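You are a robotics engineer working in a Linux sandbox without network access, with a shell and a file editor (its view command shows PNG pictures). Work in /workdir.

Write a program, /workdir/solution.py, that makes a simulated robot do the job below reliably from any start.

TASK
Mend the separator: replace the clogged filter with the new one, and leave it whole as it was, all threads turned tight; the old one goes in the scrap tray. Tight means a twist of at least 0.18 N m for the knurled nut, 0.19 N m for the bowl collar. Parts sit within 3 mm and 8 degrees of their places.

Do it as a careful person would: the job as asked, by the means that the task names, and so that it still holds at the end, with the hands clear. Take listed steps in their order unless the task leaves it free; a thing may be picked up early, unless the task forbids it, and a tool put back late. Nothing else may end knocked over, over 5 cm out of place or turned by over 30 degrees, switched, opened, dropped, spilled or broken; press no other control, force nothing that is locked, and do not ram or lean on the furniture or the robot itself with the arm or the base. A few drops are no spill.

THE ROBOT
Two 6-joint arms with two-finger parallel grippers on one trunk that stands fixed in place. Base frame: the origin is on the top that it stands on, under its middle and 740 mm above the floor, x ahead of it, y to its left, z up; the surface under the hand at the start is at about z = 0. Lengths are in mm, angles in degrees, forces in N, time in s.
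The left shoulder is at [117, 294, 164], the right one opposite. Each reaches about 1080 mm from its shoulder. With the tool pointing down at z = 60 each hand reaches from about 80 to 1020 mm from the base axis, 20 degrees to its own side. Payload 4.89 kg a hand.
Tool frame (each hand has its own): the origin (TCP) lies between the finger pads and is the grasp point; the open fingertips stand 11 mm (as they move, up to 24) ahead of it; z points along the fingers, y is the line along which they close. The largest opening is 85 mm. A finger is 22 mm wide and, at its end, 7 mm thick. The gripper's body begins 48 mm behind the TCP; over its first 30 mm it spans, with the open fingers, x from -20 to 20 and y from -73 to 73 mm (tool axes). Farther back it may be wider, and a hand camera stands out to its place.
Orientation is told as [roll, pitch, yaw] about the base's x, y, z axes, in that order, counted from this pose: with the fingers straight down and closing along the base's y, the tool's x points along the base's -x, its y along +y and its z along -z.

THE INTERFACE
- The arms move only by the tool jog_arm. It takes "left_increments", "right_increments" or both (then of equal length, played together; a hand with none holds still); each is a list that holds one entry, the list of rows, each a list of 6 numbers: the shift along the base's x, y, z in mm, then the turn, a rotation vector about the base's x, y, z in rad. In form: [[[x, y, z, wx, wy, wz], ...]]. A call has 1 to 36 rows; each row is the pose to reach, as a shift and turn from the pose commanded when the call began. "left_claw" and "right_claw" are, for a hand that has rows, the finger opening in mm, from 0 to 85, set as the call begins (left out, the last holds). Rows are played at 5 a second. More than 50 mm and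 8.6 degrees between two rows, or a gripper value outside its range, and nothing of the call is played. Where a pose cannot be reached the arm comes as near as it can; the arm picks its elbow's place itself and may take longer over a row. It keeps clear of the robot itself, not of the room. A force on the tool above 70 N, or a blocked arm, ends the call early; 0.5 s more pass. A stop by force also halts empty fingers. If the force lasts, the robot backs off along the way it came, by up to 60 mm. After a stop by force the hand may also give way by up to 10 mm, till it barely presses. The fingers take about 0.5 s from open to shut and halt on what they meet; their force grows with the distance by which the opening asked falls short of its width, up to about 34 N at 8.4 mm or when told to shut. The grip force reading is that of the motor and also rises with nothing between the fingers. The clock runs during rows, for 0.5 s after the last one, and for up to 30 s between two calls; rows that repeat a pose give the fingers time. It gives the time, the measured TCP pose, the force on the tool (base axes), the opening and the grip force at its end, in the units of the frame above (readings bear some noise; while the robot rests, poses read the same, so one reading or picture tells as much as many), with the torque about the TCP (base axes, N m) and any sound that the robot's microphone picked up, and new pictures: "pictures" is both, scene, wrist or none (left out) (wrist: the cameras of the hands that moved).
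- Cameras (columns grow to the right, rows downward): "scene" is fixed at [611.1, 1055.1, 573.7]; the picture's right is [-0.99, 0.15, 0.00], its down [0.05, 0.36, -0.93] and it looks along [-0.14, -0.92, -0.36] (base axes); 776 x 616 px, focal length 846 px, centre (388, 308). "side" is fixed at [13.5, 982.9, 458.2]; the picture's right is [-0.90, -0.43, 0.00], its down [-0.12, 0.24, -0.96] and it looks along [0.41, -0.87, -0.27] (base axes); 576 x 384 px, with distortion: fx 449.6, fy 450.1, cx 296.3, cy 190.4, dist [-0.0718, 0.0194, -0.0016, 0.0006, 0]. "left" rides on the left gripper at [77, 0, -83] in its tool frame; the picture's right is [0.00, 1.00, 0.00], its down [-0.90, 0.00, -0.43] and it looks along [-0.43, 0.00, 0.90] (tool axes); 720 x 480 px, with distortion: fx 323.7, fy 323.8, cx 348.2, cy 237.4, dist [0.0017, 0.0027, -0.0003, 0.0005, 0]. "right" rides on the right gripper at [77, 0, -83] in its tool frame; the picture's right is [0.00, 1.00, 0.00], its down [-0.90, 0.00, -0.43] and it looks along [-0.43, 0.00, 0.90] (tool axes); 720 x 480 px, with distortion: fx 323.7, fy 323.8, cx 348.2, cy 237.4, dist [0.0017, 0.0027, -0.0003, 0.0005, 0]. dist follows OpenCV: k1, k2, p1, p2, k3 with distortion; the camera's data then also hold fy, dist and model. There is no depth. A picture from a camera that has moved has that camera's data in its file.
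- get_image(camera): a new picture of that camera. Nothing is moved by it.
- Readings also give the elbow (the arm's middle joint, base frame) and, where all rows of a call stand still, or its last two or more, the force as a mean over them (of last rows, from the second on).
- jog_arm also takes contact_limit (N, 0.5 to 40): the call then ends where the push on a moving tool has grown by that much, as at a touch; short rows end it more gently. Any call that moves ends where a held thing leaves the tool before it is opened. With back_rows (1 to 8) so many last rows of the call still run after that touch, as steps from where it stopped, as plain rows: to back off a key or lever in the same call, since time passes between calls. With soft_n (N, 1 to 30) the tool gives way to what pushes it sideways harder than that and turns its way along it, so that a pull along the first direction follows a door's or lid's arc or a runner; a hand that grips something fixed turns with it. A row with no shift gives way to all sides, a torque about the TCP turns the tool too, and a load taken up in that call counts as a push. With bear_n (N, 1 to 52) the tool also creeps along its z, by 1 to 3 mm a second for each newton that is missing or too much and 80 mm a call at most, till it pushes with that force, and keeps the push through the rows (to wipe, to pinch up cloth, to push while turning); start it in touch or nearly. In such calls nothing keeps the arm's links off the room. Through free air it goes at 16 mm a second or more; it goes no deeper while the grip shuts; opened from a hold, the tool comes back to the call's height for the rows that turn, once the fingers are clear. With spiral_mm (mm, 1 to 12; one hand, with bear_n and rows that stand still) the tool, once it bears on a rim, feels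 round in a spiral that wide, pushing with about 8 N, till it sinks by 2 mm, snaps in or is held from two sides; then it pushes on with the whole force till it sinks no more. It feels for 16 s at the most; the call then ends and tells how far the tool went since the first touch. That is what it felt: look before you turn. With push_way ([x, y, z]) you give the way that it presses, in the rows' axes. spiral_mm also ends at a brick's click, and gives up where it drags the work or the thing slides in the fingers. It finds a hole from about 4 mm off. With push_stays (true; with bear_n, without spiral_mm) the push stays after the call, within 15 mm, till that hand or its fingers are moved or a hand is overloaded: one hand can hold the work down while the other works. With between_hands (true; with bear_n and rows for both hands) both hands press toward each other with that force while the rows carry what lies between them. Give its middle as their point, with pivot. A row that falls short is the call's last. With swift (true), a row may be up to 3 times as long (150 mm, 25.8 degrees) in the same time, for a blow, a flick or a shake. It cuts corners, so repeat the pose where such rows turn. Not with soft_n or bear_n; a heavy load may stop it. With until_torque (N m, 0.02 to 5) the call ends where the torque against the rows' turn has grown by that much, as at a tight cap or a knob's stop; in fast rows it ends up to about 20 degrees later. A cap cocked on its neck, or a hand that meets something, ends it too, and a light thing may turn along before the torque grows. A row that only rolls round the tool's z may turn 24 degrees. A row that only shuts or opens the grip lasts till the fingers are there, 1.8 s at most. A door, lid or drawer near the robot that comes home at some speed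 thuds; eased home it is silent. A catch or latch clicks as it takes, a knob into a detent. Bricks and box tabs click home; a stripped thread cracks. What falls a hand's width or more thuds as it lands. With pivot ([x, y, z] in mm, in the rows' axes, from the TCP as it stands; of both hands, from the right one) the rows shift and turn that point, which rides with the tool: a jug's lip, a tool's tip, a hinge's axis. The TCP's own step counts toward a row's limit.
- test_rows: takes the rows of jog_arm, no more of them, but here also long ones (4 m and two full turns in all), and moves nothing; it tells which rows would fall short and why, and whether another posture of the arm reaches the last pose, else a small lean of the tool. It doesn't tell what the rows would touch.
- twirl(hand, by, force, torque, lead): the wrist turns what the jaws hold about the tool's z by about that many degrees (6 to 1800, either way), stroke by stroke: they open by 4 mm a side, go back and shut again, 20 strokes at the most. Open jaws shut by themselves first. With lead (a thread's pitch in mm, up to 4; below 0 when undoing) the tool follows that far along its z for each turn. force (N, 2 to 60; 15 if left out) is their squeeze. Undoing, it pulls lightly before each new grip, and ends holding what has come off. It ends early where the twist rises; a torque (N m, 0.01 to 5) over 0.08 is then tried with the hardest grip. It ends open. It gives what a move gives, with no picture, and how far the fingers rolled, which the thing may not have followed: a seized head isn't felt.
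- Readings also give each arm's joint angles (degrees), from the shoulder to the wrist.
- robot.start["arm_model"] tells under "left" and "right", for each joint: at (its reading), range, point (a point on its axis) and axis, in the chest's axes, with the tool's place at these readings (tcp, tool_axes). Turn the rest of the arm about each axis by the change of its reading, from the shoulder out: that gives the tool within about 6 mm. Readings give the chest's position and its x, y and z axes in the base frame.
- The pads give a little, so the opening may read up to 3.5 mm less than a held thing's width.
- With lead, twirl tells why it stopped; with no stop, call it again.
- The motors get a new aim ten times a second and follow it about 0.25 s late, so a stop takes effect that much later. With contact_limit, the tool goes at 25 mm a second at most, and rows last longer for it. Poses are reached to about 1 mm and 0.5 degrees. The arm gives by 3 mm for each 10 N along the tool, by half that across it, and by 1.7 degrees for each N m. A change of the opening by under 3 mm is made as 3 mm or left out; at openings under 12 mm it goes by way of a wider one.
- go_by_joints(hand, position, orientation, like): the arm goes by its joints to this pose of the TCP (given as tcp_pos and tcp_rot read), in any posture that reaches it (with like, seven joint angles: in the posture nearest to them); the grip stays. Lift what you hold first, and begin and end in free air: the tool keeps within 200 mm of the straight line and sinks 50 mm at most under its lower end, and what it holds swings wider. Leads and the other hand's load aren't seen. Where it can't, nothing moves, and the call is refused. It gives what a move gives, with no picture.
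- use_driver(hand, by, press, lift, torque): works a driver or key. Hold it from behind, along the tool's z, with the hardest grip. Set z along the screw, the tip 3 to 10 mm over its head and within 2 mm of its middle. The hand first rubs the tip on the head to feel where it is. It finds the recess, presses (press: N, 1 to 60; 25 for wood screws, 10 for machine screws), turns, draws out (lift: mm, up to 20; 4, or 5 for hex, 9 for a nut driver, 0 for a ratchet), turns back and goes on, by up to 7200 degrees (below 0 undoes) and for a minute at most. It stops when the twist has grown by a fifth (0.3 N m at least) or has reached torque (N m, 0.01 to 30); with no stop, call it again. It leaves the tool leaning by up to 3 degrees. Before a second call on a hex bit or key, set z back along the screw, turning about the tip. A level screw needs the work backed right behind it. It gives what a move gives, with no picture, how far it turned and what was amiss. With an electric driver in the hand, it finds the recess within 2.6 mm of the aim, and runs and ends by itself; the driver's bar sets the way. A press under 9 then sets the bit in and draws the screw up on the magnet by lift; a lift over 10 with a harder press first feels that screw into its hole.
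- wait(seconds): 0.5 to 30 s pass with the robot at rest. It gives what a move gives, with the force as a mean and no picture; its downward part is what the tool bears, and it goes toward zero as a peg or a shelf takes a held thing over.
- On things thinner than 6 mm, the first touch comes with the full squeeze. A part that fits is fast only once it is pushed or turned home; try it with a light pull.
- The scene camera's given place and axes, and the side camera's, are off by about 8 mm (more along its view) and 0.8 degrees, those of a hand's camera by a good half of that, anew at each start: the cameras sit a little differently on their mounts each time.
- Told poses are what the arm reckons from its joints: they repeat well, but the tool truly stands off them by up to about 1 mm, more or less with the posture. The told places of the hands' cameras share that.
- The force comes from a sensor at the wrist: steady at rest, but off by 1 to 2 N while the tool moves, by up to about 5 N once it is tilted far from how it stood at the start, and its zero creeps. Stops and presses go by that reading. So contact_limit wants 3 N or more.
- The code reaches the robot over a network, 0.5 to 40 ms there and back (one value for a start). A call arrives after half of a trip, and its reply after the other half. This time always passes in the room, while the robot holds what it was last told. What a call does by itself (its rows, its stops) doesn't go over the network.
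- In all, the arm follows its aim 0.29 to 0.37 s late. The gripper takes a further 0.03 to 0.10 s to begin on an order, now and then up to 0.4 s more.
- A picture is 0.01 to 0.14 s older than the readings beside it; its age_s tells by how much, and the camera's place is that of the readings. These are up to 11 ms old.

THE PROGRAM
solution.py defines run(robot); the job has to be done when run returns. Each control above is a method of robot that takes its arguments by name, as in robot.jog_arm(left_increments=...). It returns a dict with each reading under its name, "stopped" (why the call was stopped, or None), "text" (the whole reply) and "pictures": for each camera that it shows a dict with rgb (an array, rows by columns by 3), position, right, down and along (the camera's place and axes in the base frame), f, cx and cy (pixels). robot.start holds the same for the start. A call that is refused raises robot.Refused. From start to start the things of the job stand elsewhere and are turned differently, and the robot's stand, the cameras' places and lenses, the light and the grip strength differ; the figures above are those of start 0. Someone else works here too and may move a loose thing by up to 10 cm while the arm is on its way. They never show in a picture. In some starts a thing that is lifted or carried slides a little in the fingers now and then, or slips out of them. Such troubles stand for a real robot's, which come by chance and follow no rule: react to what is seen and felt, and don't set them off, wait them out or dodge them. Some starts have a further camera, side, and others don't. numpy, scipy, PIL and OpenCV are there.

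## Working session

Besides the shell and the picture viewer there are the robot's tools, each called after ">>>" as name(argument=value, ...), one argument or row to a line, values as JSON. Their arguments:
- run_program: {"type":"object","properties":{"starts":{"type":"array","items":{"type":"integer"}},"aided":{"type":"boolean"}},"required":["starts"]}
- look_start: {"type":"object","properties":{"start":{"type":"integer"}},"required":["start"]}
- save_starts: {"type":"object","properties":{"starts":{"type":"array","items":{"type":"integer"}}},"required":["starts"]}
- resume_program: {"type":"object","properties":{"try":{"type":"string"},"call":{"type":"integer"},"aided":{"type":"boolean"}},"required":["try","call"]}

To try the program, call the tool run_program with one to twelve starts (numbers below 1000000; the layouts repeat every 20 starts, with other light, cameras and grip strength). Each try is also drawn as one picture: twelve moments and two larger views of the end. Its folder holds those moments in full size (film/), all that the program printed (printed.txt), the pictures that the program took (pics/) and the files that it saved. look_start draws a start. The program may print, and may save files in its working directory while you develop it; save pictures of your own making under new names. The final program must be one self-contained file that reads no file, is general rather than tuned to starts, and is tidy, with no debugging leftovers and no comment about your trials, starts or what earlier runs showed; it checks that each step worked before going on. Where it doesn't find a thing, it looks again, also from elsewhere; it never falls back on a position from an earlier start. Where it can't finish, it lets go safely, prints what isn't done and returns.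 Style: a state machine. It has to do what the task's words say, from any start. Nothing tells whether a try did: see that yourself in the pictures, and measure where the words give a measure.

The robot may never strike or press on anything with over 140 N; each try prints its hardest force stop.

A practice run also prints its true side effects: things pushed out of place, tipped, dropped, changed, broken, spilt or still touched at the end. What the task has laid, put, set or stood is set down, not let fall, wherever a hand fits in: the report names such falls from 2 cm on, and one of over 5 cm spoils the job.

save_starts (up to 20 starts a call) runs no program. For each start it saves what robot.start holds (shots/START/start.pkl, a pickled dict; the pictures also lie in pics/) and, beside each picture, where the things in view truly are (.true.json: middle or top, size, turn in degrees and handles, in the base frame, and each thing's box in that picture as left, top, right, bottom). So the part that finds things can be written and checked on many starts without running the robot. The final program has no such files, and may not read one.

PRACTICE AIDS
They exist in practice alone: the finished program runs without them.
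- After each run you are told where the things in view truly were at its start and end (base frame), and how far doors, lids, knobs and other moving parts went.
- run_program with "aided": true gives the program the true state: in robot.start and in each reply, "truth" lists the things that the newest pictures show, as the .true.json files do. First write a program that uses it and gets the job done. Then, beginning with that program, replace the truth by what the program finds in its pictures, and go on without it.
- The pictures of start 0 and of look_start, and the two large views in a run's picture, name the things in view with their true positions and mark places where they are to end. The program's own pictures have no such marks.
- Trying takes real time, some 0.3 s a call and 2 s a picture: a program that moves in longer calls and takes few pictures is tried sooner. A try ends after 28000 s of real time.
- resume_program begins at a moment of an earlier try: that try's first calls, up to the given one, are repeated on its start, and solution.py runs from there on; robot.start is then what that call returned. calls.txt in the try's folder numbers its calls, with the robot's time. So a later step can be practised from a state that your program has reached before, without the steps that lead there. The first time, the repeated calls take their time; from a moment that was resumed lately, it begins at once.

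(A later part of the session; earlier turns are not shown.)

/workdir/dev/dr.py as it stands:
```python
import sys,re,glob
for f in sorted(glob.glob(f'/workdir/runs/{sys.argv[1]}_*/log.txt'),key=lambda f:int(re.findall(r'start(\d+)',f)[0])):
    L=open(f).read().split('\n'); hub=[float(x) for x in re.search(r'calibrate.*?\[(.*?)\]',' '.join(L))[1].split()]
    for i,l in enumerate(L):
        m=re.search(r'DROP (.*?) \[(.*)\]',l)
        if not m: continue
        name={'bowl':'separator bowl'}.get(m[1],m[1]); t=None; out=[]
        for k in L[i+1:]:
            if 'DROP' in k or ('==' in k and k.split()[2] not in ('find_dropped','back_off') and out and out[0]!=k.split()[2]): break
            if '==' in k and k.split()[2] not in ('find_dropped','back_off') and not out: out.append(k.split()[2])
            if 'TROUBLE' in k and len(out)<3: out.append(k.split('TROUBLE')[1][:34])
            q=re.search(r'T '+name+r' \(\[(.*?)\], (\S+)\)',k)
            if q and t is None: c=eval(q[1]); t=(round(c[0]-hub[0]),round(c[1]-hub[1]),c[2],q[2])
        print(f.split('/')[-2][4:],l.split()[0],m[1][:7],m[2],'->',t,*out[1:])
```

>>> run_program(
  starts=[20,32,33,34,35,36,37,38,39,27],
  aided=true,
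)

```text
start 20: the program ran to its end; ended at 794 s after 432 calls; force stops 0; side effects: none; picture: runs/019_start20/film.png
truly, at the start (base frame, mm): vane ring middle [290.0, 145.0, 72.0], turned -90.0 degrees; new filter middle [166.0, 42.0, 22.0], turned 57.0 degrees; baffle disc middle [290.0, 145.0, 108.0], turned -86.0 degrees; separator bowl middle [290.0, 145.0, 108.0], turned -90.0 degrees; knurled nut middle [290.0, 145.0, 119.0], turned -90.0 degrees; bowl collar middle [290.0, 145.0, 62.0], turned -90.0 degrees; clogged filter middle [290.0, 145.0, 90.0], turned -90.0 degrees; trap scrap top [251.0, -43.0, 12.0], turned 168.0 degrees; separator leaflet middle [551.0, 160.0, 133.0], turned -89.0 degrees; scrap tray middle [251.0, -43.0, 19.0], turned 168.0 degrees; separator head middle [290.0, 145.0, 68.0], turned -90.0 degrees
truly, at the end (base frame, mm): vane ring middle [288.0, 142.0, 72.0], turned -90.0 degrees; new filter middle [288.0, 142.0, 90.0], turned 53.0 degrees; baffle disc middle [289.0, 142.0, 109.0], turned 130.0 degrees; separator bowl middle [328.0, 304.0, 54.0], turned -45.0 degrees; knurled nut middle [262.0, 96.0, 28.0], turned -6.0 degrees; bowl collar middle [328.0, 304.0, 18.0], turned 87.0 degrees; clogged filter middle [252.0, -42.0, 26.0], turned -90.0 degrees; trap scrap top [251.0, -43.0, 12.0], turned 168.0 degrees; separator head middle [288.0, 142.0, 68.0], turned -90.0 degrees; work board middle [290.0, 145.0, 4.0], turned -90.0 degrees; scrap tray middle [251.0, -43.0, 19.0], turned 168.0 degrees; separator leaflet middle [552.0, 160.0, 133.0], turned -89.0 degrees
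In remove_nut: let go on purpose
In remove_nut: the hand has no room at the knurled nut
In remove_nut: the hand has no room at the knurled nut
In remove_baffle: let go on purpose
In fit_filter: let go on purpose
In fit_nut: the right arm cannot reach a pose
In fit_nut: the hand has no room at the knurled nut

start 32: the program ran to its end; ended at 1357 s after 730 calls; force stops 0; side effects: none; picture: runs/019_start32/film.png
truly, at the start (base frame, mm): vane ring middle [390.0, -5.0, 72.0], turned -90.0 degrees; new filter middle [267.0, -151.0, 22.0], turned 170.0 degrees; baffle disc middle [390.0, -5.0, 108.0], turned -86.0 degrees; separator bowl middle [390.0, -5.0, 108.0], turned -90.0 degrees; knurled nut middle [390.0, -5.0, 119.0], turned -90.0 degrees; bowl collar middle [390.0, -5.0, 62.0], turned -90.0 degrees; clogged filter middle [390.0, -5.0, 90.0], turned -90.0 degrees; trap scrap top [450.0, -225.0, 12.0], turned -90.0 degrees; separator leaflet middle [655.0, -20.0, 133.0], turned -89.0 degrees; scrap tray middle [450.0, -225.0, 19.0], turned -90.0 degrees; separator head middle [390.0, -5.0, 68.0], turned -90.0 degrees; work board middle [390.0, -5.0, 4.0], turned -90.0 degrees
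truly, at the end (base frame, mm): vane ring middle [389.0, -5.0, 72.0], turned -97.0 degrees; new filter middle [390.0, -5.0, 90.0], turned -56.0 degrees; baffle disc middle [389.0, -5.0, 108.0], turned -130.0 degrees; separator bowl middle [252.0, 70.0, 30.0], turned -103.0 degrees; knurled nut middle [389.0, -5.0, 119.0], turned -144.0 degrees; bowl collar middle [272.0, 66.0, 37.0], turned 105.0 degrees; clogged filter middle [450.0, -224.0, 26.0], turned 54.0 degrees; trap scrap top [450.0, -225.0, 12.0], turned -90.0 degrees; separator head middle [389.0, -5.0, 68.0], turned -90.0 degrees; work board middle [390.0, -5.0, 4.0], turned -90.0 degrees; scrap tray middle [450.0, -225.0, 19.0], turned -90.0 degrees; separator leaflet middle [655.0, -20.0, 133.0], turned -89.0 degrees
In remove_baffle: let go on purpose
In scrap_filter: let go on purpose
In fit_filter: let go on purpose
In fit_nut: let go on purpose
The knurled nut is tight at 0.43 N m.
In fit_bowl: let go on purpose
In fit_bowl: the bowl is not to be found
In fit_bowl: the bowl is not to be found

start 33: the program ran to its end; ended at 702 s after 492 calls; force stops 0; side effects: trap filter on the floor; picture: runs/019_start33/film.png
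truly, at the start (base frame, mm): vane ring middle [340.0, 95.0, 72.0], turned -90.0 degrees; new filter middle [239.0, -124.0, 22.0], turned 157.0 degrees; baffle disc middle [340.0, 95.0, 108.0], turned -86.0 degrees; separator bowl middle [340.0, 95.0, 108.0], turned -90.0 degrees; knurled nut middle [340.0, 95.0, 119.0], turned -90.0 degrees; bowl collar middle [340.0, 95.0, 62.0], turned -90.0 degrees; clogged filter middle [340.0, 95.0, 90.0], turned -90.0 degrees; trap scrap top [338.0, -85.0, 12.0], turned 102.0 degrees; separator leaflet middle [603.0, 64.0, 133.0], turned -92.0 degrees; scrap tray middle [338.0, -85.0, 19.0], turned 102.0 degrees; separator head middle [340.0, 95.0, 68.0], turned -90.0 degrees; work board middle [340.0, 95.0, 4.0], turned -90.0 degrees
truly, at the end (base frame, mm): vane ring middle [339.0, 95.0, 72.0], turned -90.0 degrees; new filter middle [-382.0, 52.0, -727.0], turned -108.0 degrees; baffle disc middle [240.0, 95.0, 13.0], turned -51.0 degrees; separator bowl middle [337.0, 257.0, 54.0], turned -91.0 degrees; knurled nut middle [440.0, 95.0, 14.0], turned -133.0 degrees; bowl collar middle [336.0, 258.0, 18.0], turned 29.0 degrees; clogged filter middle [338.0, -84.0, 26.0], turned -23.0 degrees; trap scrap top [338.0, -85.0, 12.0], turned 102.0 degrees; separator head middle [339.0, 95.0, 68.0], turned -90.0 degrees; work board middle [340.0, 95.0, 4.0], turned -90.0 degrees; scrap tray middle [338.0, -85.0, 19.0], turned 102.0 degrees; separator leaflet middle [603.0, 64.0, 133.0], turned -92.0 degrees
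In remove_nut: let go on purpose
In remove_baffle: let go on purpose
In scrap_filter: let go on purpose
In fit_filter: let go on purpose
In fit_filter: the hand has no room at the new filter
In fit_filter: the new filter is not to be found

start 34: the program ran to its end; ended at 1261 s after 647 calls; force stops 0; side effects: none; picture: runs/019_start34/film.png
truly, at the start (base frame, mm): vane ring middle [390.0, 45.0, 72.0], turned -90.0 degrees; new filter middle [304.0, 74.0, 22.0], turned -99.0 degrees; baffle disc middle [390.0, 45.0, 108.0], turned -86.0 degrees; separator bowl middle [390.0, 45.0, 108.0], turned -90.0 degrees; knurled nut middle [390.0, 45.0, 119.0], turned -90.0 degrees; bowl collar middle [390.0, 45.0, 62.0], turned -90.0 degrees; clogged filter middle [390.0, 45.0, 90.0], turned -90.0 degrees; trap scrap top [450.0, -175.0, 12.0], turned -90.0 degrees; scrap tray middle [450.0, -175.0, 19.0], turned -90.0 degrees; separator leaflet middle [653.0, 19.0, 133.0], turned -91.0 degrees; separator head middle [390.0, 45.0, 68.0], turned -90.0 degrees; work board middle [390.0, 45.0, 4.0], turned -90.0 degrees
truly, at the end (base frame, mm): vane ring middle [390.0, 45.0, 72.0], turned -92.0 degrees; new filter middle [389.0, 45.0, 90.0], turned 170.0 degrees; baffle disc middle [389.0, 45.0, 108.0], turned 85.0 degrees; separator bowl middle [320.0, -55.0, 43.0], turned -5.0 degrees; knurled nut middle [389.0, 45.0, 119.0], turned -26.0 degrees; bowl collar middle [312.0, -64.0, 18.0], turned -110.0 degrees; clogged filter middle [451.0, -175.0, 26.0], turned -90.0 degrees; trap scrap top [450.0, -175.0, 12.0], turned -90.0 degrees; separator head middle [389.0, 45.0, 68.0], turned -90.0 degrees; work board middle [390.0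, 45.0, 4.0], turned -90.0 degrees; scrap tray middle [450.0, -175.0, 19.0], turned -90.0 degrees; separator leaflet middle [653.0, 19.0, 133.0], turned -91.0 degrees
In remove_bowl: let go on purpose
In remove_nut: let go on purpose
In remove_baffle: let go on purpose
In fit_filter: let go on purpose
In fit_baffle: the part has slipped from the fingers
The knurled nut is tight at 0.37 N m.
In fit_bowl: let go on purpose
In fit_bowl: the bowl is not to be found
In fit_bowl: the bowl is not to be found

start 35: the program ran to its end; ended at 1263 s after 672 calls; force stops 0; side effects: none; picture: runs/019_start35/film.png
truly, at the start (base frame, mm): vane ring middle [390.0, 45.0, 72.0], turned -90.0 degrees; new filter middle [286.0, -51.0, 22.0], turned 47.0 degrees; baffle disc middle [390.0, 45.0, 108.0], turned -86.0 degrees; separator bowl middle [390.0, 45.0, 108.0], turned -90.0 degrees; knurled nut middle [390.0, 45.0, 119.0], turned -90.0 degrees; bowl collar middle [390.0, 45.0, 62.0], turned -90.0 degrees; clogged filter middle [390.0, 45.0, 90.0], turned -90.0 degrees; trap scrap top [450.0, -175.0, 12.0], turned -90.0 degrees; scrap tray middle [450.0, -175.0, 19.0], turned -90.0 degrees; separator leaflet middle [645.0, 30.0, 133.0], turned -89.0 degrees; separator head middle [390.0, 45.0, 68.0], turned -90.0 degrees; work board middle [390.0, 45.0, 4.0], turned -90.0 degrees
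truly, at the end (base frame, mm): vane ring middle [387.0, 42.0, 72.0], turned -160.0 degrees; new filter middle [388.0, 42.0, 90.0], turned 135.0 degrees; baffle disc middle [388.0, 41.0, 108.0], turned 38.0 degrees; separator bowl middle [388.0, 42.0, 107.0], turned -90.0 degrees; knurled nut middle [387.0, 42.0, 119.0], turned -104.0 degrees; bowl collar middle [387.0, 42.0, 61.0], turned -16.0 degrees; clogged filter middle [450.0, -176.0, 26.0], turned 166.0 degrees; trap scrap top [450.0, -175.0, 12.0], turned -90.0 degrees; separator head middle [387.0, 42.0, 68.0], turned -90.0 degrees; work board middle [390.0, 45.0, 4.0], turned -90.0 degrees; separator leaflet middle [650.0, 30.0, 133.0], turned -89.0 degrees; scrap tray middle [450.0, -175.0, 19.0], turned -90.0 degrees
In remove_nut: let go on purpose
In scrap_filter: let go on purpose
In fit_filter: let go on purpose
In fit_nut: let go on purpose
The knurled nut is tight at 0.32 N m.
The bowl collar is tight at 0.47 N m.
The separator is mended and the clogged filter is in the scrap tray.

start 36: the program ran to its end; ended at 1520 s after 801 calls; force stops 0; side effects: none; picture: runs/019_start36/film.png
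truly, at the start (base frame, mm): vane ring middle [340.0, 95.0, 72.0], turned -90.0 degrees; new filter middle [234.0, 53.0, 22.0], turned -96.0 degrees; baffle disc middle [340.0, 95.0, 108.0], turned -86.0 degrees; separator bowl middle [340.0, 95.0, 108.0], turned -90.0 degrees; knurled nut middle [340.0, 95.0, 119.0], turned -90.0 degrees; bowl collar middle [340.0, 95.0, 62.0], turned -90.0 degrees; clogged filter middle [340.0, 95.0, 90.0], turned -90.0 degrees; trap scrap top [400.0, -125.0, 12.0], turned -90.0 degrees; separator leaflet middle [600.0, 82.0, 133.0], turned -88.0 degrees; scrap tray middle [400.0, -125.0, 19.0], turned -90.0 degrees; separator head middle [340.0, 95.0, 68.0], turned -90.0 degrees; work board middle [340.0, 95.0, 4.0], turned -90.0 degrees
truly, at the end (base frame, mm): vane ring middle [338.0, 93.0, 72.0], turned -92.0 degrees; new filter middle [337.0, 93.0, 90.0], turned 129.0 degrees; baffle disc middle [337.0, 93.0, 108.0], turned -45.0 degrees; separator bowl middle [168.0, -21.0, 25.0], turned 9.0 degrees; knurled nut middle [337.0, 93.0, 119.0], turned 77.0 degrees; bowl collar middle [173.0, -38.0, 28.0], turned -165.0 degrees; clogged filter middle [400.0, -124.0, 26.0], turned -104.0 degrees; trap scrap top [400.0, -125.0, 12.0], turned -90.0 degrees; separator head middle [337.0, 93.0, 68.0], turned -90.0 degrees; work board middle [340.0, 95.0, 4.0], turned -90.0 degrees; scrap tray middle [400.0, -125.0, 19.0], turned -90.0 degrees; separator leaflet middle [604.0, 81.0, 133.0], turned -89.0 degrees
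In remove_bowl: let go on purpose
In remove_bowl: the bowl is not to be found
In remove_bowl: the bowl is not to be found
In remove_nut: let go on purpose
In remove_baffle: let go on purpose
In scrap_filter: let go on purpose
In fit_filter: let go on purpose
The knurled nut is tight at 0.40 N m.
In fit_bowl: the bowl is not to be found
In fit_bowl: the bowl is not to be found

start 37: the program ran to its end; ended at 894 s after 572 calls; force stops 0; side effects: none; picture: runs/019_start37/film.png
truly, at the start (base frame, mm): vane ring middle [390.0, 45.0, 72.0], turned -90.0 degrees; new filter middle [335.0, -134.0, 22.0], turned 95.0 degrees; baffle disc middle [390.0, 45.0, 108.0], turned -86.0 degrees; separator bowl middle [390.0, 45.0, 108.0], turned -90.0 degrees; knurled nut middle [390.0, 45.0, 119.0], turned -90.0 degrees; bowl collar middle [390.0, 45.0, 62.0], turned -90.0 degrees; clogged filter middle [390.0, 45.0, 90.0], turned -90.0 degrees; trap scrap top [450.0, -175.0, 12.0], turned -90.0 degrees; scrap tray middle [450.0, -175.0, 19.0], turned -90.0 degrees; separator leaflet middle [650.0, 45.0, 133.0], turned -90.0 degrees; separator head middle [390.0, 45.0, 68.0], turned -90.0 degrees
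truly, at the end (base frame, mm): vane ring middle [388.0, 43.0, 72.0], turned -90.0 degrees; new filter middle [387.0, 43.0, 90.0], turned -171.0 degrees; baffle disc middle [387.0, 43.0, 109.0], turned -52.0 degrees; separator bowl middle [392.0, 208.0, 54.0], turned -87.0 degrees; knurled nut middle [60.0, -15.0, 14.0], turned -177.0 degrees; bowl collar middle [392.0, 208.0, 18.0], turned 32.0 degrees; clogged filter middle [450.0, -177.0, 26.0], turned -90.0 degrees; trap scrap top [450.0, -175.0, 12.0], turned -89.0 degrees; separator head middle [387.0, 43.0, 68.0], turned -90.0 degrees; work board middle [390.0, 45.0, 4.0], turned -90.0 degrees
In remove_bowl: let go on purpose
In remove_nut: let go on purpose
In remove_nut: the knurled nut is not to be found
In remove_nut: the knurled nut is not to be found
In remove_baffle: let go on purpose
In fit_filter: the part has slipped from the fingers
In fit_filter: let go on purpose
In fit_nut: the hand has no room at the knurled nut
In fit_nut: the hand has no room at the knurled nut

start 38: the program ran to its end; ended at 1197 s after 628 calls; force stops 0; side effects: none; picture: runs/019_start38/film.png
truly, at the start (base frame, mm): vane ring middle [290.0, -5.0, 72.0], turned -90.0 degrees; new filter middle [180.0, 3.0, 22.0], turned -3.0 degrees; baffle disc middle [290.0, -5.0, 108.0], turned -86.0 degrees; separator bowl middle [290.0, -5.0, 108.0], turned -90.0 degrees; knurled nut middle [290.0, -5.0, 119.0], turned -90.0 degrees; bowl collar middle [290.0, -5.0, 62.0], turned -90.0 degrees; clogged filter middle [290.0, -5.0, 90.0], turned -90.0 degrees; trap scrap top [350.0, -225.0, 12.0], turned -90.0 degrees; separator leaflet middle [557.0, 39.0, 133.0], turned -89.0 degrees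; separator head middle [290.0, -5.0, 68.0], turned -90.0 degrees; scrap tray middle [350.0, -225.0, 19.0], turned -90.0 degrees; work board middle [290.0, -5.0, 4.0], turned -90.0 degrees
truly, at the end (base frame, mm): vane ring middle [290.0, -6.0, 72.0], turned -108.0 degrees; new filter middle [291.0, -7.0, 90.0], turned -132.0 degrees; baffle disc middle [290.0, -7.0, 108.0], turned 30.0 degrees; separator bowl middle [291.0, -6.0, 107.0], turned -91.0 degrees; knurled nut middle [290.0, -7.0, 119.0], turned -167.0 degrees; bowl collar middle [290.0, -7.0, 61.0], turned -13.0 degrees; clogged filter middle [375.0, -225.0, 25.0], turned 1.0 degrees; trap scrap top [351.0, -224.0, 12.0], turned -90.0 degrees; separator head middle [290.0, -7.0, 68.0], turned -91.0 degrees; work board middle [291.0, -4.0, 4.0], turned -90.0 degrees; separator leaflet middle [557.0, 39.0, 133.0], turned -89.0 degrees; scrap tray middle [351.0, -224.0, 19.0], turned -90.0 degrees
In remove_nut: let go on purpose
In scrap_filter: let go on purpose
The knurled nut is tight at 0.29 N m.
In tighten_collar: the right arm cannot reach a pose
The bowl collar is tight at 0.60 N m.
The separator is mended and the clogged filter is in the scrap tray.

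start 39: the program ran to its end; ended at 674 s after 352 calls; force stops 0; side effects: none; picture: runs/019_start39/film.png
truly, at the start (base frame, mm): vane ring middle [340.0, 95.0, 72.0], turned -90.0 degrees; new filter middle [267.0, -101.0, 22.0], turned -177.0 degrees; baffle disc middle [340.0, 95.0, 108.0], turned -86.0 degrees; separator bowl middle [340.0, 95.0, 108.0], turned -90.0 degrees; knurled nut middle [340.0, 95.0, 119.0], turned -90.0 degrees; bowl collar middle [340.0, 95.0, 62.0], turned -90.0 degrees; clogged filter middle [340.0, 95.0, 90.0], turned -90.0 degrees; trap scrap top [400.0, -125.0, 12.0], turned -90.0 degrees; separator leaflet middle [600.0, 95.0, 133.0], turned -90.0 degrees; scrap tray middle [400.0, -125.0, 19.0], turned -90.0 degrees; separator head middle [340.0, 95.0, 68.0], turned -90.0 degrees; work board middle [340.0, 95.0, 4.0], turned -90.0 degrees
truly, at the end (base frame, mm): vane ring middle [338.0, 94.0, 72.0], turned -90.0 degrees; new filter middle [378.0, 93.0, 35.0], turned -89.0 degrees; baffle disc middle [441.0, 33.0, 13.0], turned 44.0 degrees; separator bowl middle [337.0, 257.0, 54.0], turned -90.0 degrees; knurled nut middle [441.0, 96.0, 14.0], turned 46.0 degrees; bowl collar middle [337.0, 256.0, 18.0], turned 38.0 degrees; clogged filter middle [399.0, -124.0, 26.0], turned -42.0 degrees; trap scrap top [400.0, -125.0, 12.0], turned -90.0 degrees; separator head middle [338.0, 93.0, 68.0], turned -90.0 degrees; work board middle [340.0, 95.0, 4.0], turned -90.0 degrees; separator leaflet middle [600.0, 95.0, 133.0], turned -90.0 degrees; scrap tray middle [400.0, -125.0, 19.0], turned -90.0 degrees
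In remove_baffle: let go on purpose
In scrap_filter: the part has slipped from the fingers
In fit_filter: the part has slipped from the fingers
In fit_filter: let go on purpose
In fit_filter: the hand has no room at the new filter
In fit_filter: the hand has no room at the new filter

start 27: the program ran to its end; ended at 1316 s after 701 calls; force stops 0; side effects: none; picture: runs/019_start27/film.png
truly, at the start (base frame, mm): vane ring middle [290.0, 45.0, 72.0], turned -90.0 degrees; new filter middle [192.0, 33.0, 22.0], turned 151.0 degrees; baffle disc middle [290.0, 45.0, 108.0], turned -86.0 degrees; separator bowl middle [290.0, 45.0, 108.0], turned -90.0 degrees; knurled nut middle [290.0, 45.0, 119.0], turned -90.0 degrees; bowl collar middle [290.0, 45.0, 62.0], turned -90.0 degrees; clogged filter middle [290.0, 45.0, 90.0], turned -90.0 degrees; trap scrap top [350.0, -175.0, 12.0], turned -90.0 degrees; separator leaflet middle [556.0, 58.0, 133.0], turned -91.0 degrees; scrap tray middle [350.0, -175.0, 19.0], turned -90.0 degrees; separator head middle [290.0, 45.0, 68.0], turned -90.0 degrees; work board middle [290.0, 45.0, 4.0], turned -90.0 degrees
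truly, at the end (base frame, mm): vane ring middle [289.0, 44.0, 72.0], turned -102.0 degrees; new filter middle [289.0, 43.0, 90.0], turned -110.0 degrees; baffle disc middle [290.0, 43.0, 108.0], turned 10.0 degrees; separator bowl middle [289.0, 44.0, 107.0], turned -96.0 degrees; knurled nut middle [289.0, 43.0, 119.0], turned -138.0 degrees; bowl collar middle [289.0, 43.0, 61.0], turned -9.0 degrees; clogged filter middle [349.0, -175.0, 26.0], turned -91.0 degrees; trap scrap top [352.0, -175.0, 12.0], turned -90.0 degrees; separator head middle [289.0, 43.0, 68.0], turned -90.0 degrees; work board middle [290.0, 46.0, 4.0], turned -90.0 degrees; separator leaflet middle [556.0, 58.0, 133.0], turned -91.0 degrees; scrap tray middle [352.0, -175.0, 19.0], turned -90.0 degrees
In remove_bowl: let go on purpose
In remove_bowl: the part has slipped from the fingers
In remove_nut: let go on purpose
In remove_baffle: let go on purpose
In scrap_filter: let go on purpose
In fit_filter: let go on purpose
The knurled nut is tight at 0.34 N m.
In fit_bowl: let go on purpose
The bowl collar is tight at 0.63 N m.
The separator is mended and the clogged filter is in the scrap tray.
```

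```bash
cd /workdir; python3 dev/dr.py 019; grep -H -B3 -A3 "held thing left" runs/019_*/log.txt | grep -E "left the|T |==" | sed 's/runs.019_//; s/.log.txt//; s/the commanded pose is now the measured one//' | cut -c1-190
```

```text
start20 164/20 knurled -26.8 -45.7 -> (-28, -49, 28.0, '0')  the hand has no room at the knurl  the hand has no room at the knurl
start20 213/32 baffle   1.8 -4.  -> (154, -37, 16.0, '89')
start20 291/52 new fil  40.2 -30.  -> (48, -37, 36.0, '0')
start27 91/13 bowl   50.6 -111.6 -> (50, -111, 54.0, '0')
start27 216/35 knurled   2.2 -13.6 -> (8, -231, 21.0, '90')
start27 271/47 baffle   20.8 -61.1 -> (20, -62, 27.0, '0')
start27 319/59 clogged 46.3 19.8 -> (44, 20, 36.0, '0')
start27 372/73 new fil  43.5 -93.1 -> (-18, -235, 21.0, '90')
start27 581/108 bowl -3.2  4.5 -> (0, 0, 108.0, '0')
start32 167/21 baffle  44.1 21.4 -> (46, 23, 27.0, '0')
start32 215/33 clogged -40.  -93.7 -> (-52, -117, 22.0, '180')
start32 283/52 new fil  10.7 -12.5 -> (114, -93, 21.0, '90')
start32 451/97 knurled   0.9 -90.2 -> (30, -130, 14.0, '0')
start32 603/119 bowl -62.4  65.7 -> (-138, 75, 30.0, '106')  the bowl is not to be found  the bowl is not to be found
start33 149/17 knurled  68.7 -23.9 -> (72, -24, 14.0, '0')
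start33 203/32 baffle  -31.   44.5 -> (-31, 43, 27.0, '0')
start33 251/44 clogged  2.5 45.9 -> (6, 96, 22.0, '180')
start33 305/58 new fil 17.3 24.  -> (-722, -44, -727.0, '90')  the hand has no room at the new f  the new filter is not to be found
start34 91/13 bowl -107.9 -103.1 -> (-105, -100, 54.0, '0')
start34 179/25 knurled  36.9 -89.3 -> (36, -125, 14.0, '180')
start34 227/37 baffle  80.4 -8.4 -> (89, -8, 13.0, '0')
start34 298/55 new fil  11.4 -46.6 -> (125, -84, 21.0, '90')
start34 516/99 bowl -19.6 -31.  -> (-70, -99, 43.0, '131')  the bowl is not to be found  the bowl is not to be found
start35 157/21 knurled -18.4  29.1 -> (-46, 70, 28.0, '0')
start35 223/37 clogged 22.  -4.2 -> (148, -30, 18.0, '118')
start35 277/51 new fil 10.8 -5.7 -> (154, -53, 17.0, '110')
start35 379/77 knurled  5.  -9.8 -> (10, -112, 14.0, '0')
start36 93/14 bowl  -60.6 -106.9 -> (-172, -116, 25.0, '102')  the bowl is not to be found  the bowl is not to be found
start36 298/57 knurled  7.2 72.8 -> (29, 94, 22.0, '90')
start36 361/69 baffle   53.3 -10.3 -> (50, -12, 27.0, '0')
start36 409/81 clogged  2.1 12.5 -> (15, 193, 21.0, '90')
start36 468/97 new fil 21.4 14.3 -> (148, 61, 19.0, '124')
start37 93/14 bowl -90.3  70.7 -> (-91, 69, 54.0, '0')
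start37 189/29 knurled  13.5 -35.3 -> (-330, -60, 14.0, '90')  the knurled nut is not to be foun  the knurled nut is not to be foun
start37 264/49 baffle  59.6 15.1 -> (87, 12, 13.0, '180')
start37 363/75 new fil   5.8 -79.8 -> (3, -101, 21.0, '90')
start38 151/18 knurled   8.  -19.9 -> (23, -56, 28.0, '0')
start38 221/36 clogged  31.1 -20.1 -> (161, -50, 13.0, '90')
start39 171/23 baffle   36.  -30.2 -> (39, -33, 27.0, '180')
start39 310/60 new fil 19.3  0.1 -> (39, -2, 35.0, '90')  the hand has no room at the new f  the hand has no room at the new f
start27-99/15 == remove_bowl 204.4
start27:123/21    ! 241.0 stopped in row 6 the held thing left the tool;  [341.7, -66.5, 195.2] [-0.1, 0.4, -0.1] 0.0
start27-123/21 == find_dropped 241.0
start27-128/22    T separator bowl ([334.0, -66.0, 54.0], 0) yaw -93.0 tcp [290.0, 44.8, 254.7]
start27-128/22    T bowl collar ([334.0, -66.0, 18.0], 0) yaw 51.0 tcp [290.0, 44.8, 254.7]
start34-363/72 == fit_baffle 688.6
start34:376/75    ! 709.9 stopped in row 11 the held thing left the tool;  heard: thud [427.7, 40.4, 164.1] [1.4, 0.1, -0.7] 0.0
start34-376/75 == find_dropped 709.9
start34-381/76    T baffle disc ([461.0, 43.0, 13.0], 0) yaw -89.0 tcp [389.5, 44.8, 173.3]
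start37-322/64 == fit_filter 616.6
start37:334/67    ! 637.5 stopped in row 3 the held thing left the tool;  [335.1, -133.3, 59.7] [0.0, 0.1, 0.2] 0.0
start37-334/67 == find_dropped 637.5
start37-341/69 == fit_filter 652.9
start39:221/35    ! 445.3 stopped in row 8 the held thing left the tool;  heard: thud [418.3, -39.9, 188.3] [-0.1, 0.5, -0.1] 0.0
start39-221/35 == find_dropped 445.3
start39-226/36    T clogged filter ([397.0, -3.0, 22.0], 0) yaw -116.0 tcp [337.3, 92.8, 192.9]
start39-260/46 == fit_filter 510.1
start39:272/49    ! 531.2 stopped in row 3 the held thing left the tool;  [266.0, -101.2, 59.3] [-0.1, 0.3, 0.8] 0.0
start39-272/49 == find_dropped 531.2
start39-279/51 == fit_filter 546.7
```

```bash
cd /workdir && p(){ echo "--- $1"; awk -v c="$2" 'index($0,c){f=1} f' runs/019_start$1/log.txt | cut -c1-180 | head -$3; }; p 38 "== tighten_collar" 16; p 20 "== fit_nut" 9; p 39 "310/60" 9;  p 33 305/58 12; p 32 603/119 12; p 36 93/14 12
```

```text
--- 38
485/87 == tighten_collar 945.1
487/88    centre_on_hub () -> view [290.2  -4.7]
511/88    idle_twist (bowl collar) -> ([  0.  12.  24.  36.  48.  60.  72.  84.  96. 108. 120.] (0.17 0.15 0.07 0.17 0.15 0.03 0.07 -0.08 -0.06 -0.17 -0.14)) n11 
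577/88    screw_down (bowl collar) -> 0.52 (-16.40 -60.00)n27 89:-0.07 86:-0.20 84:0.08 82:-0.14 80:-0.04 78:-0.28 76:-0.27 74:0.03 72:-0.03 70:0.20 68:-0.03 66:0.43 64:0.59 64:0.0
579/88    TROUBLE the right arm cannot reach a pose
579/88 == back_off 1119.5
581/88 == tighten_collar 1121.8
583/89    T vane ring ([290.0, -7.0, 72.0], 0) yaw -108.0 tcp [290.8, -4.4, 190.7]
583/89    T new filter ([291.0, -7.0, 90.0], 0) yaw -132.0 tcp [290.8, -4.4, 190.7]
583/89    T baffle disc ([290.0, -7.0, 108.0], 0) yaw 30.0 tcp [290.8, -4.4, 190.7]
583/89    T separator bowl ([290.0, -7.0, 107.0], 0) yaw -91.0 tcp [290.8, -4.4, 190.7]
583/89    T knurled nut ([290.0, -7.0, 119.0], 0) yaw -167.0 tcp [290.8, -4.4, 190.7]
583/89    T bowl collar ([290.0, -7.0, 61.0], 0) yaw -12.0 tcp [290.8, -4.4, 190.7]
583/89    T separator head ([290.0, -7.0, 68.0], 0) yaw -91.0 tcp [290.8, -4.4, 190.7]
583/89    centre_on_hub () -> view [290.8  -6.7]
607/89    idle_twist (bowl collar) -> ([  0.  12.  24.  36.  48.  60.  72.  84.  96. 108. 120.] (0.10 0.16 0.08 0.17 0.10 0.05 -0.09 -0.09 -0.09 -0.11 -0.15)) n11 
--- 20
404/81 == fit_nut 744.5
410/83    examine (knurled nut [262.   96.   28.4]) -> P([261.7  96.   22. ] t0.0 ax[0. 0.] s0.95) 
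413/83    TROUBLE the right arm cannot reach a pose
413/83 == back_off 761.8
415/83 == fit_nut 764.9
421/85    examine (knurled nut [261.7  96.   28.5]) -> P([261.9  95.9  22. ] t0.0 ax[0. 0.] s0.95) 
421/85    TROUBLE the hand has no room at the knurled nut
421/85 == back_off 775.9
423/85    SKIP knurled nut [262.0, 96.0, 28.0] 0 -6.0
--- 39
310/60    DROP new filter [19.3  0.1]
311/60 == find_dropped 598.1
316/61    T new filter ([378.0, 93.0, 35.0], 90) yaw -89.0 tcp [338.1, 92.9, 192.0]
318/62    on_stem (new filter) -> None 
318/62 == fit_filter 612.0
333/67    examine (new filter [380.  92.  30.]) -> P([363.   92.6  34.6] t87.3 ax[57.2  1.4] s0.97) 
333/67    TROUBLE the hand has no room at the new filter
333/67 == back_off 633.8
335/67 == fit_filter 637.9
--- 33
305/58    DROP new filter [17.3 24. ]
306/58 == find_dropped 567.9
309/58    ! 572.6  heard: thud, thud [330.0, 83.8, 188.8] [-0.2, 0.1, -0.4] 40.9
311/59    T new filter ([-382.0, 52.0, -727.0], 90) yaw -108.0 tcp [339.0, 96.6, 192.0]
311/59    T separator bowl ([337.0, 257.0, 54.0], 0) yaw -91.0 tcp [339.0, 96.6, 192.0]
311/59    T bowl collar ([336.0, 258.0, 18.0], 0) yaw 29.0 tcp [339.0, 96.6, 192.0]
313/60    on_stem (new filter) -> None 
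313/60 == fit_filter 581.4
336/63    examine (new filter [190. 268.   6.]) -> None 
344/65    examine (new filter [340. 132.  30.]) -> None 
350/67    examine (new filter [340.  62.  30.]) -> None 
375/70    examine (new filter [124. 346.   6.]) -> None 
--- 32
603/119    DROP bowl [-62.4  65.7]
604/119    ! 1092.2  heard: thud [295.2, 93.5, 207.1] [0.2, -0.5, -0.6] 57.6
604/119 == find_dropped 1092.2
609/120    T separator bowl ([252.0, 70.0, 30.0], 106) yaw -103.0 tcp [388.6, -4.5, 254.9]
609/120    T bowl collar ([272.0, 66.0, 37.0], 119) yaw 105.0 tcp [388.6, -4.5, 254.9]
611/121    on_stem (bowl) -> None 
611/121 == fit_bowl 1106.2
626/126    examine (bowl [384. -36.  62.]) -> None 
632/128    examine (bowl [388.  32.  46.]) -> None 
638/130    examine (bowl [ 260. -152.  118.]) -> None 
653/135    examine (bowl [382. -38.  54.]) -> None 
659/137    examine (bowl [360.  -4. 110.]) -> None 
--- 36
93/14    DROP bowl [ -60.6 -106.9]
94/14    ! 197.9  heard: thud [300.8, 27.0, 206.7] [-0.3, 0.0, 0.3] 56.8
94/14 == find_dropped 197.9
99/15    T vane ring ([337.0, 92.0, 72.0], 0) yaw -90.0 tcp [339.7, 94.7, 255.0]
99/15    T baffle disc ([337.0, 92.0, 108.0], 0) yaw -85.0 tcp [339.7, 94.7, 255.0]
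99/15    T separator bowl ([168.0, -21.0, 25.0], 102) yaw 9.0 tcp [339.7, 94.7, 255.0]
99/15    T knurled nut ([337.0, 92.0, 119.0], 0) yaw -90.0 tcp [339.7, 94.7, 255.0]
99/15    T bowl collar ([173.0, -38.0, 28.0], 90) yaw -165.0 tcp [339.7, 94.7, 255.0]
99/15    T clogged filter ([337.0, 92.0, 90.0], 0) yaw -90.0 tcp [339.7, 94.7, 255.0]
99/15    T separator head ([337.0, 92.0, 68.0], 0) yaw -90.0 tcp [339.7, 94.7, 255.0]
101/16    on_stem (bowl) -> None 
101/16 == remove_bowl 212.3
```

```bash
cd /workdir; ls; wc -l src/*.py; cat mk.sh; cat src/a_geometry.py
```

```text
__pycache__
data
dev
layouts.txt
m_left.png
m_right.png
m_scene.png
mk.sh
pics
runs
shots
solution.py
src
src_016
start0
v.png
v2.png
  135 src/a_geometry.py
  306 src/b_vision.py
  143 src/c_places.py
  273 src/d_arm.py
  416 src/e_bench.py
  301 src/f_job.py
 1574 total
#!/bin/sh
# mk.sh [d [hookfile]]
cat /workdir/src/*.py > /workdir/solution.py
if [ -n "$1" ]; then
  if [ -n "$2" ]; then sed "/^#HOOKS/r $2" /workdir/dev/debug.py >> /workdir/solution.py; else cat /workdir/dev/debug.py >> /workdir/solution.py; fi
fi
python3 -m py_compile /workdir/solution.py && wc -l /workdir/solution.py
"""Replace the clogged filter of an airbrush water separator.

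The right hand does the work and sees with its own camera; the left one is parked.
The job is a state machine (see Job.STEPS): undo the collar, lift off the bowl with the
collar, take off the nut, the baffle disc and the old filter, and build it up again in
the leaflet's order with the new filter.  Lengths are in mm, angles in degrees.
"""
from collections import Counter
from contextlib import suppress
from dataclasses import dataclass
from itertools import product

import cv2
import numpy as np
from scipy.spatial.transform import Rotation

UP = np.array([0.0, 0.0, 1.0])
TOOL_DOWN = np.diag([-1.0, 1.0, -1.0])

# Heights above the table.
BOARD_Z = 8.0
TRAY_FLOOR_Z = 12.0
PLATE_Z = 22.0
TRAY_RIM_Z = 30.0
STEM_TOP = 127.0


@dataclass(frozen=True)
class Part:
    """A round part.  Its foot is the middle of its underside."""
    name: str
    colour: str
    tiers: tuple            # cylinders (radius, from, to), measured up from the foot
    seat: float = 0.0       # height of the foot in the whole separator
    hole: float = 0.0       # radius of the bore
    grip: float = 0.0       # height of the TCP over the foot when it is held
    width: float = 0.0      # width between the pads when it is held

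    @property
    def height(self):
        return max(t[2] for t in self.tiers)

    @property
    def radius(self):
        return max(t[0] for t in self.tiers)

    @property
    def middle(self):
        """Height of the middle of what the camera sees of it."""
        return (self.tiers[0][1] + self.height) / 2


OLD = Part("clogged filter", "soot", ((12.8, 1.0, 28.0),), 76.0, 4.3, 31.0, 26.0)
NEW = Part("new filter", "bronze", ((12.8, 1.0, 28.0),), 76.0, 4.3, 31.0, 26.0)
BAFFLE = Part("baffle disc", "orange", ((15.2, 1.0, 9.0),), 104.0, 4.4, 25.0, 30.5)
NUT = Part("knurled nut", "green", ((13.1, 0.7, 12.3),), 113.0, 4.2, 25.0, 26.6)
# The bowl is clear.  What the camera sees of it is the brass drain, and the collar that goes with it.
BOWL = Part("bowl", "brass", ((4.9, 78.5, 84.0), (2.9, 84.0, 91.0)), 62.5, 0.0, 56.0, 42.0)
BOWL_BODY = ((28.5, 0.0, 19.0), (21.5, 19.0, 48.0), (21.5, 48.0, 78.5), (5.0, 78.5, 91.0))
STEM = Part("stem", "brass", ((3.8, 76.0, 125.4), (3.05, 125.4, STEM_TOP)))
HEAD_TIERS = ((23.7, 51.0, 60.0), (13.4, 75.0, 76.0))


def with_collar(height):
    """The bowl with its collar, which slides on it, at a height over its foot."""
    return Part(BOWL.name, BOWL.colour, ((28.2, height, height + 18.5), *BOWL.tiers), hole=21.8)


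def unit(v):
    v = np.asarray(v, float)
    return v / np.maximum(np.linalg.norm(v, axis=-1, keepdims=True), 1e-9)


def turn(rotvec):
    return Rotation.from_rotvec(rotvec).as_matrix()


def tool_axes(angles):
    """The tool's axes, as columns, for [roll, pitch, yaw]."""
    return Rotation.from_euler("xyz", angles, degrees=True).as_matrix() @ TOOL_DOWN


def tool_angles(axes):
    """[roll, pitch, yaw] for the tool's axes, with the yaw in the wrist's range."""
    m = axes @ TOOL_DOWN
    roll, pitch, yaw = np.degrees(np.arctan2([m[2, 1], -m[2, 0], m[1, 0]], [m[2, 2], np.hypot(*m[2, 1:]), m[0, 0]]))
    return np.array([roll, pitch, (yaw + 135) % 360 - 135])


def upright(xy, z, yaw=0.0):
    """A tool pose with the fingers straight down."""
    return np.array([xy[0], xy[1], z, 0.0, 0.0, yaw])


def heading(yaw):
    return np.array([np.cos(np.radians(yaw)), np.sin(np.radians(yaw))])


def at(xy, z):
    return np.array([xy[0], xy[1], z], float)


def apart(a, b):
    return float(np.hypot(a[0] - b[0], a[1] - b[1]))


def across(axis):
    """Two unit vectors square to `axis` and to each other."""
    first = unit(np.cross(axis, np.eye(3)[np.argmin(np.abs(axis))]))
    return first, np.cross(axis, first)


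@dataclass
class Pose:
    foot: np.ndarray
    axis: np.ndarray
    support: float = 0.0    # share of the outline that edges in the pictures bear out

    @property
    def tilt(self):
        return float(np.degrees(np.arccos(np.clip(self.axis[2], -1, 1))))

    def point(self, height):
        return self.foot + height * self.axis

    def flipped(self, part):
        """The same place for a part that is alike at both ends."""
        return Pose(self.point(part.height), -self.axis, self.support)

    def base(self, part):
        """The point under a part's middle, level with its lowest edge."""
        lowest = min(self.foot[2], self.point(part.height)[2]) - part.width / 2 * np.sin(np.radians(self.tilt))
        return at(self.point(part.height / 2), lowest)
```

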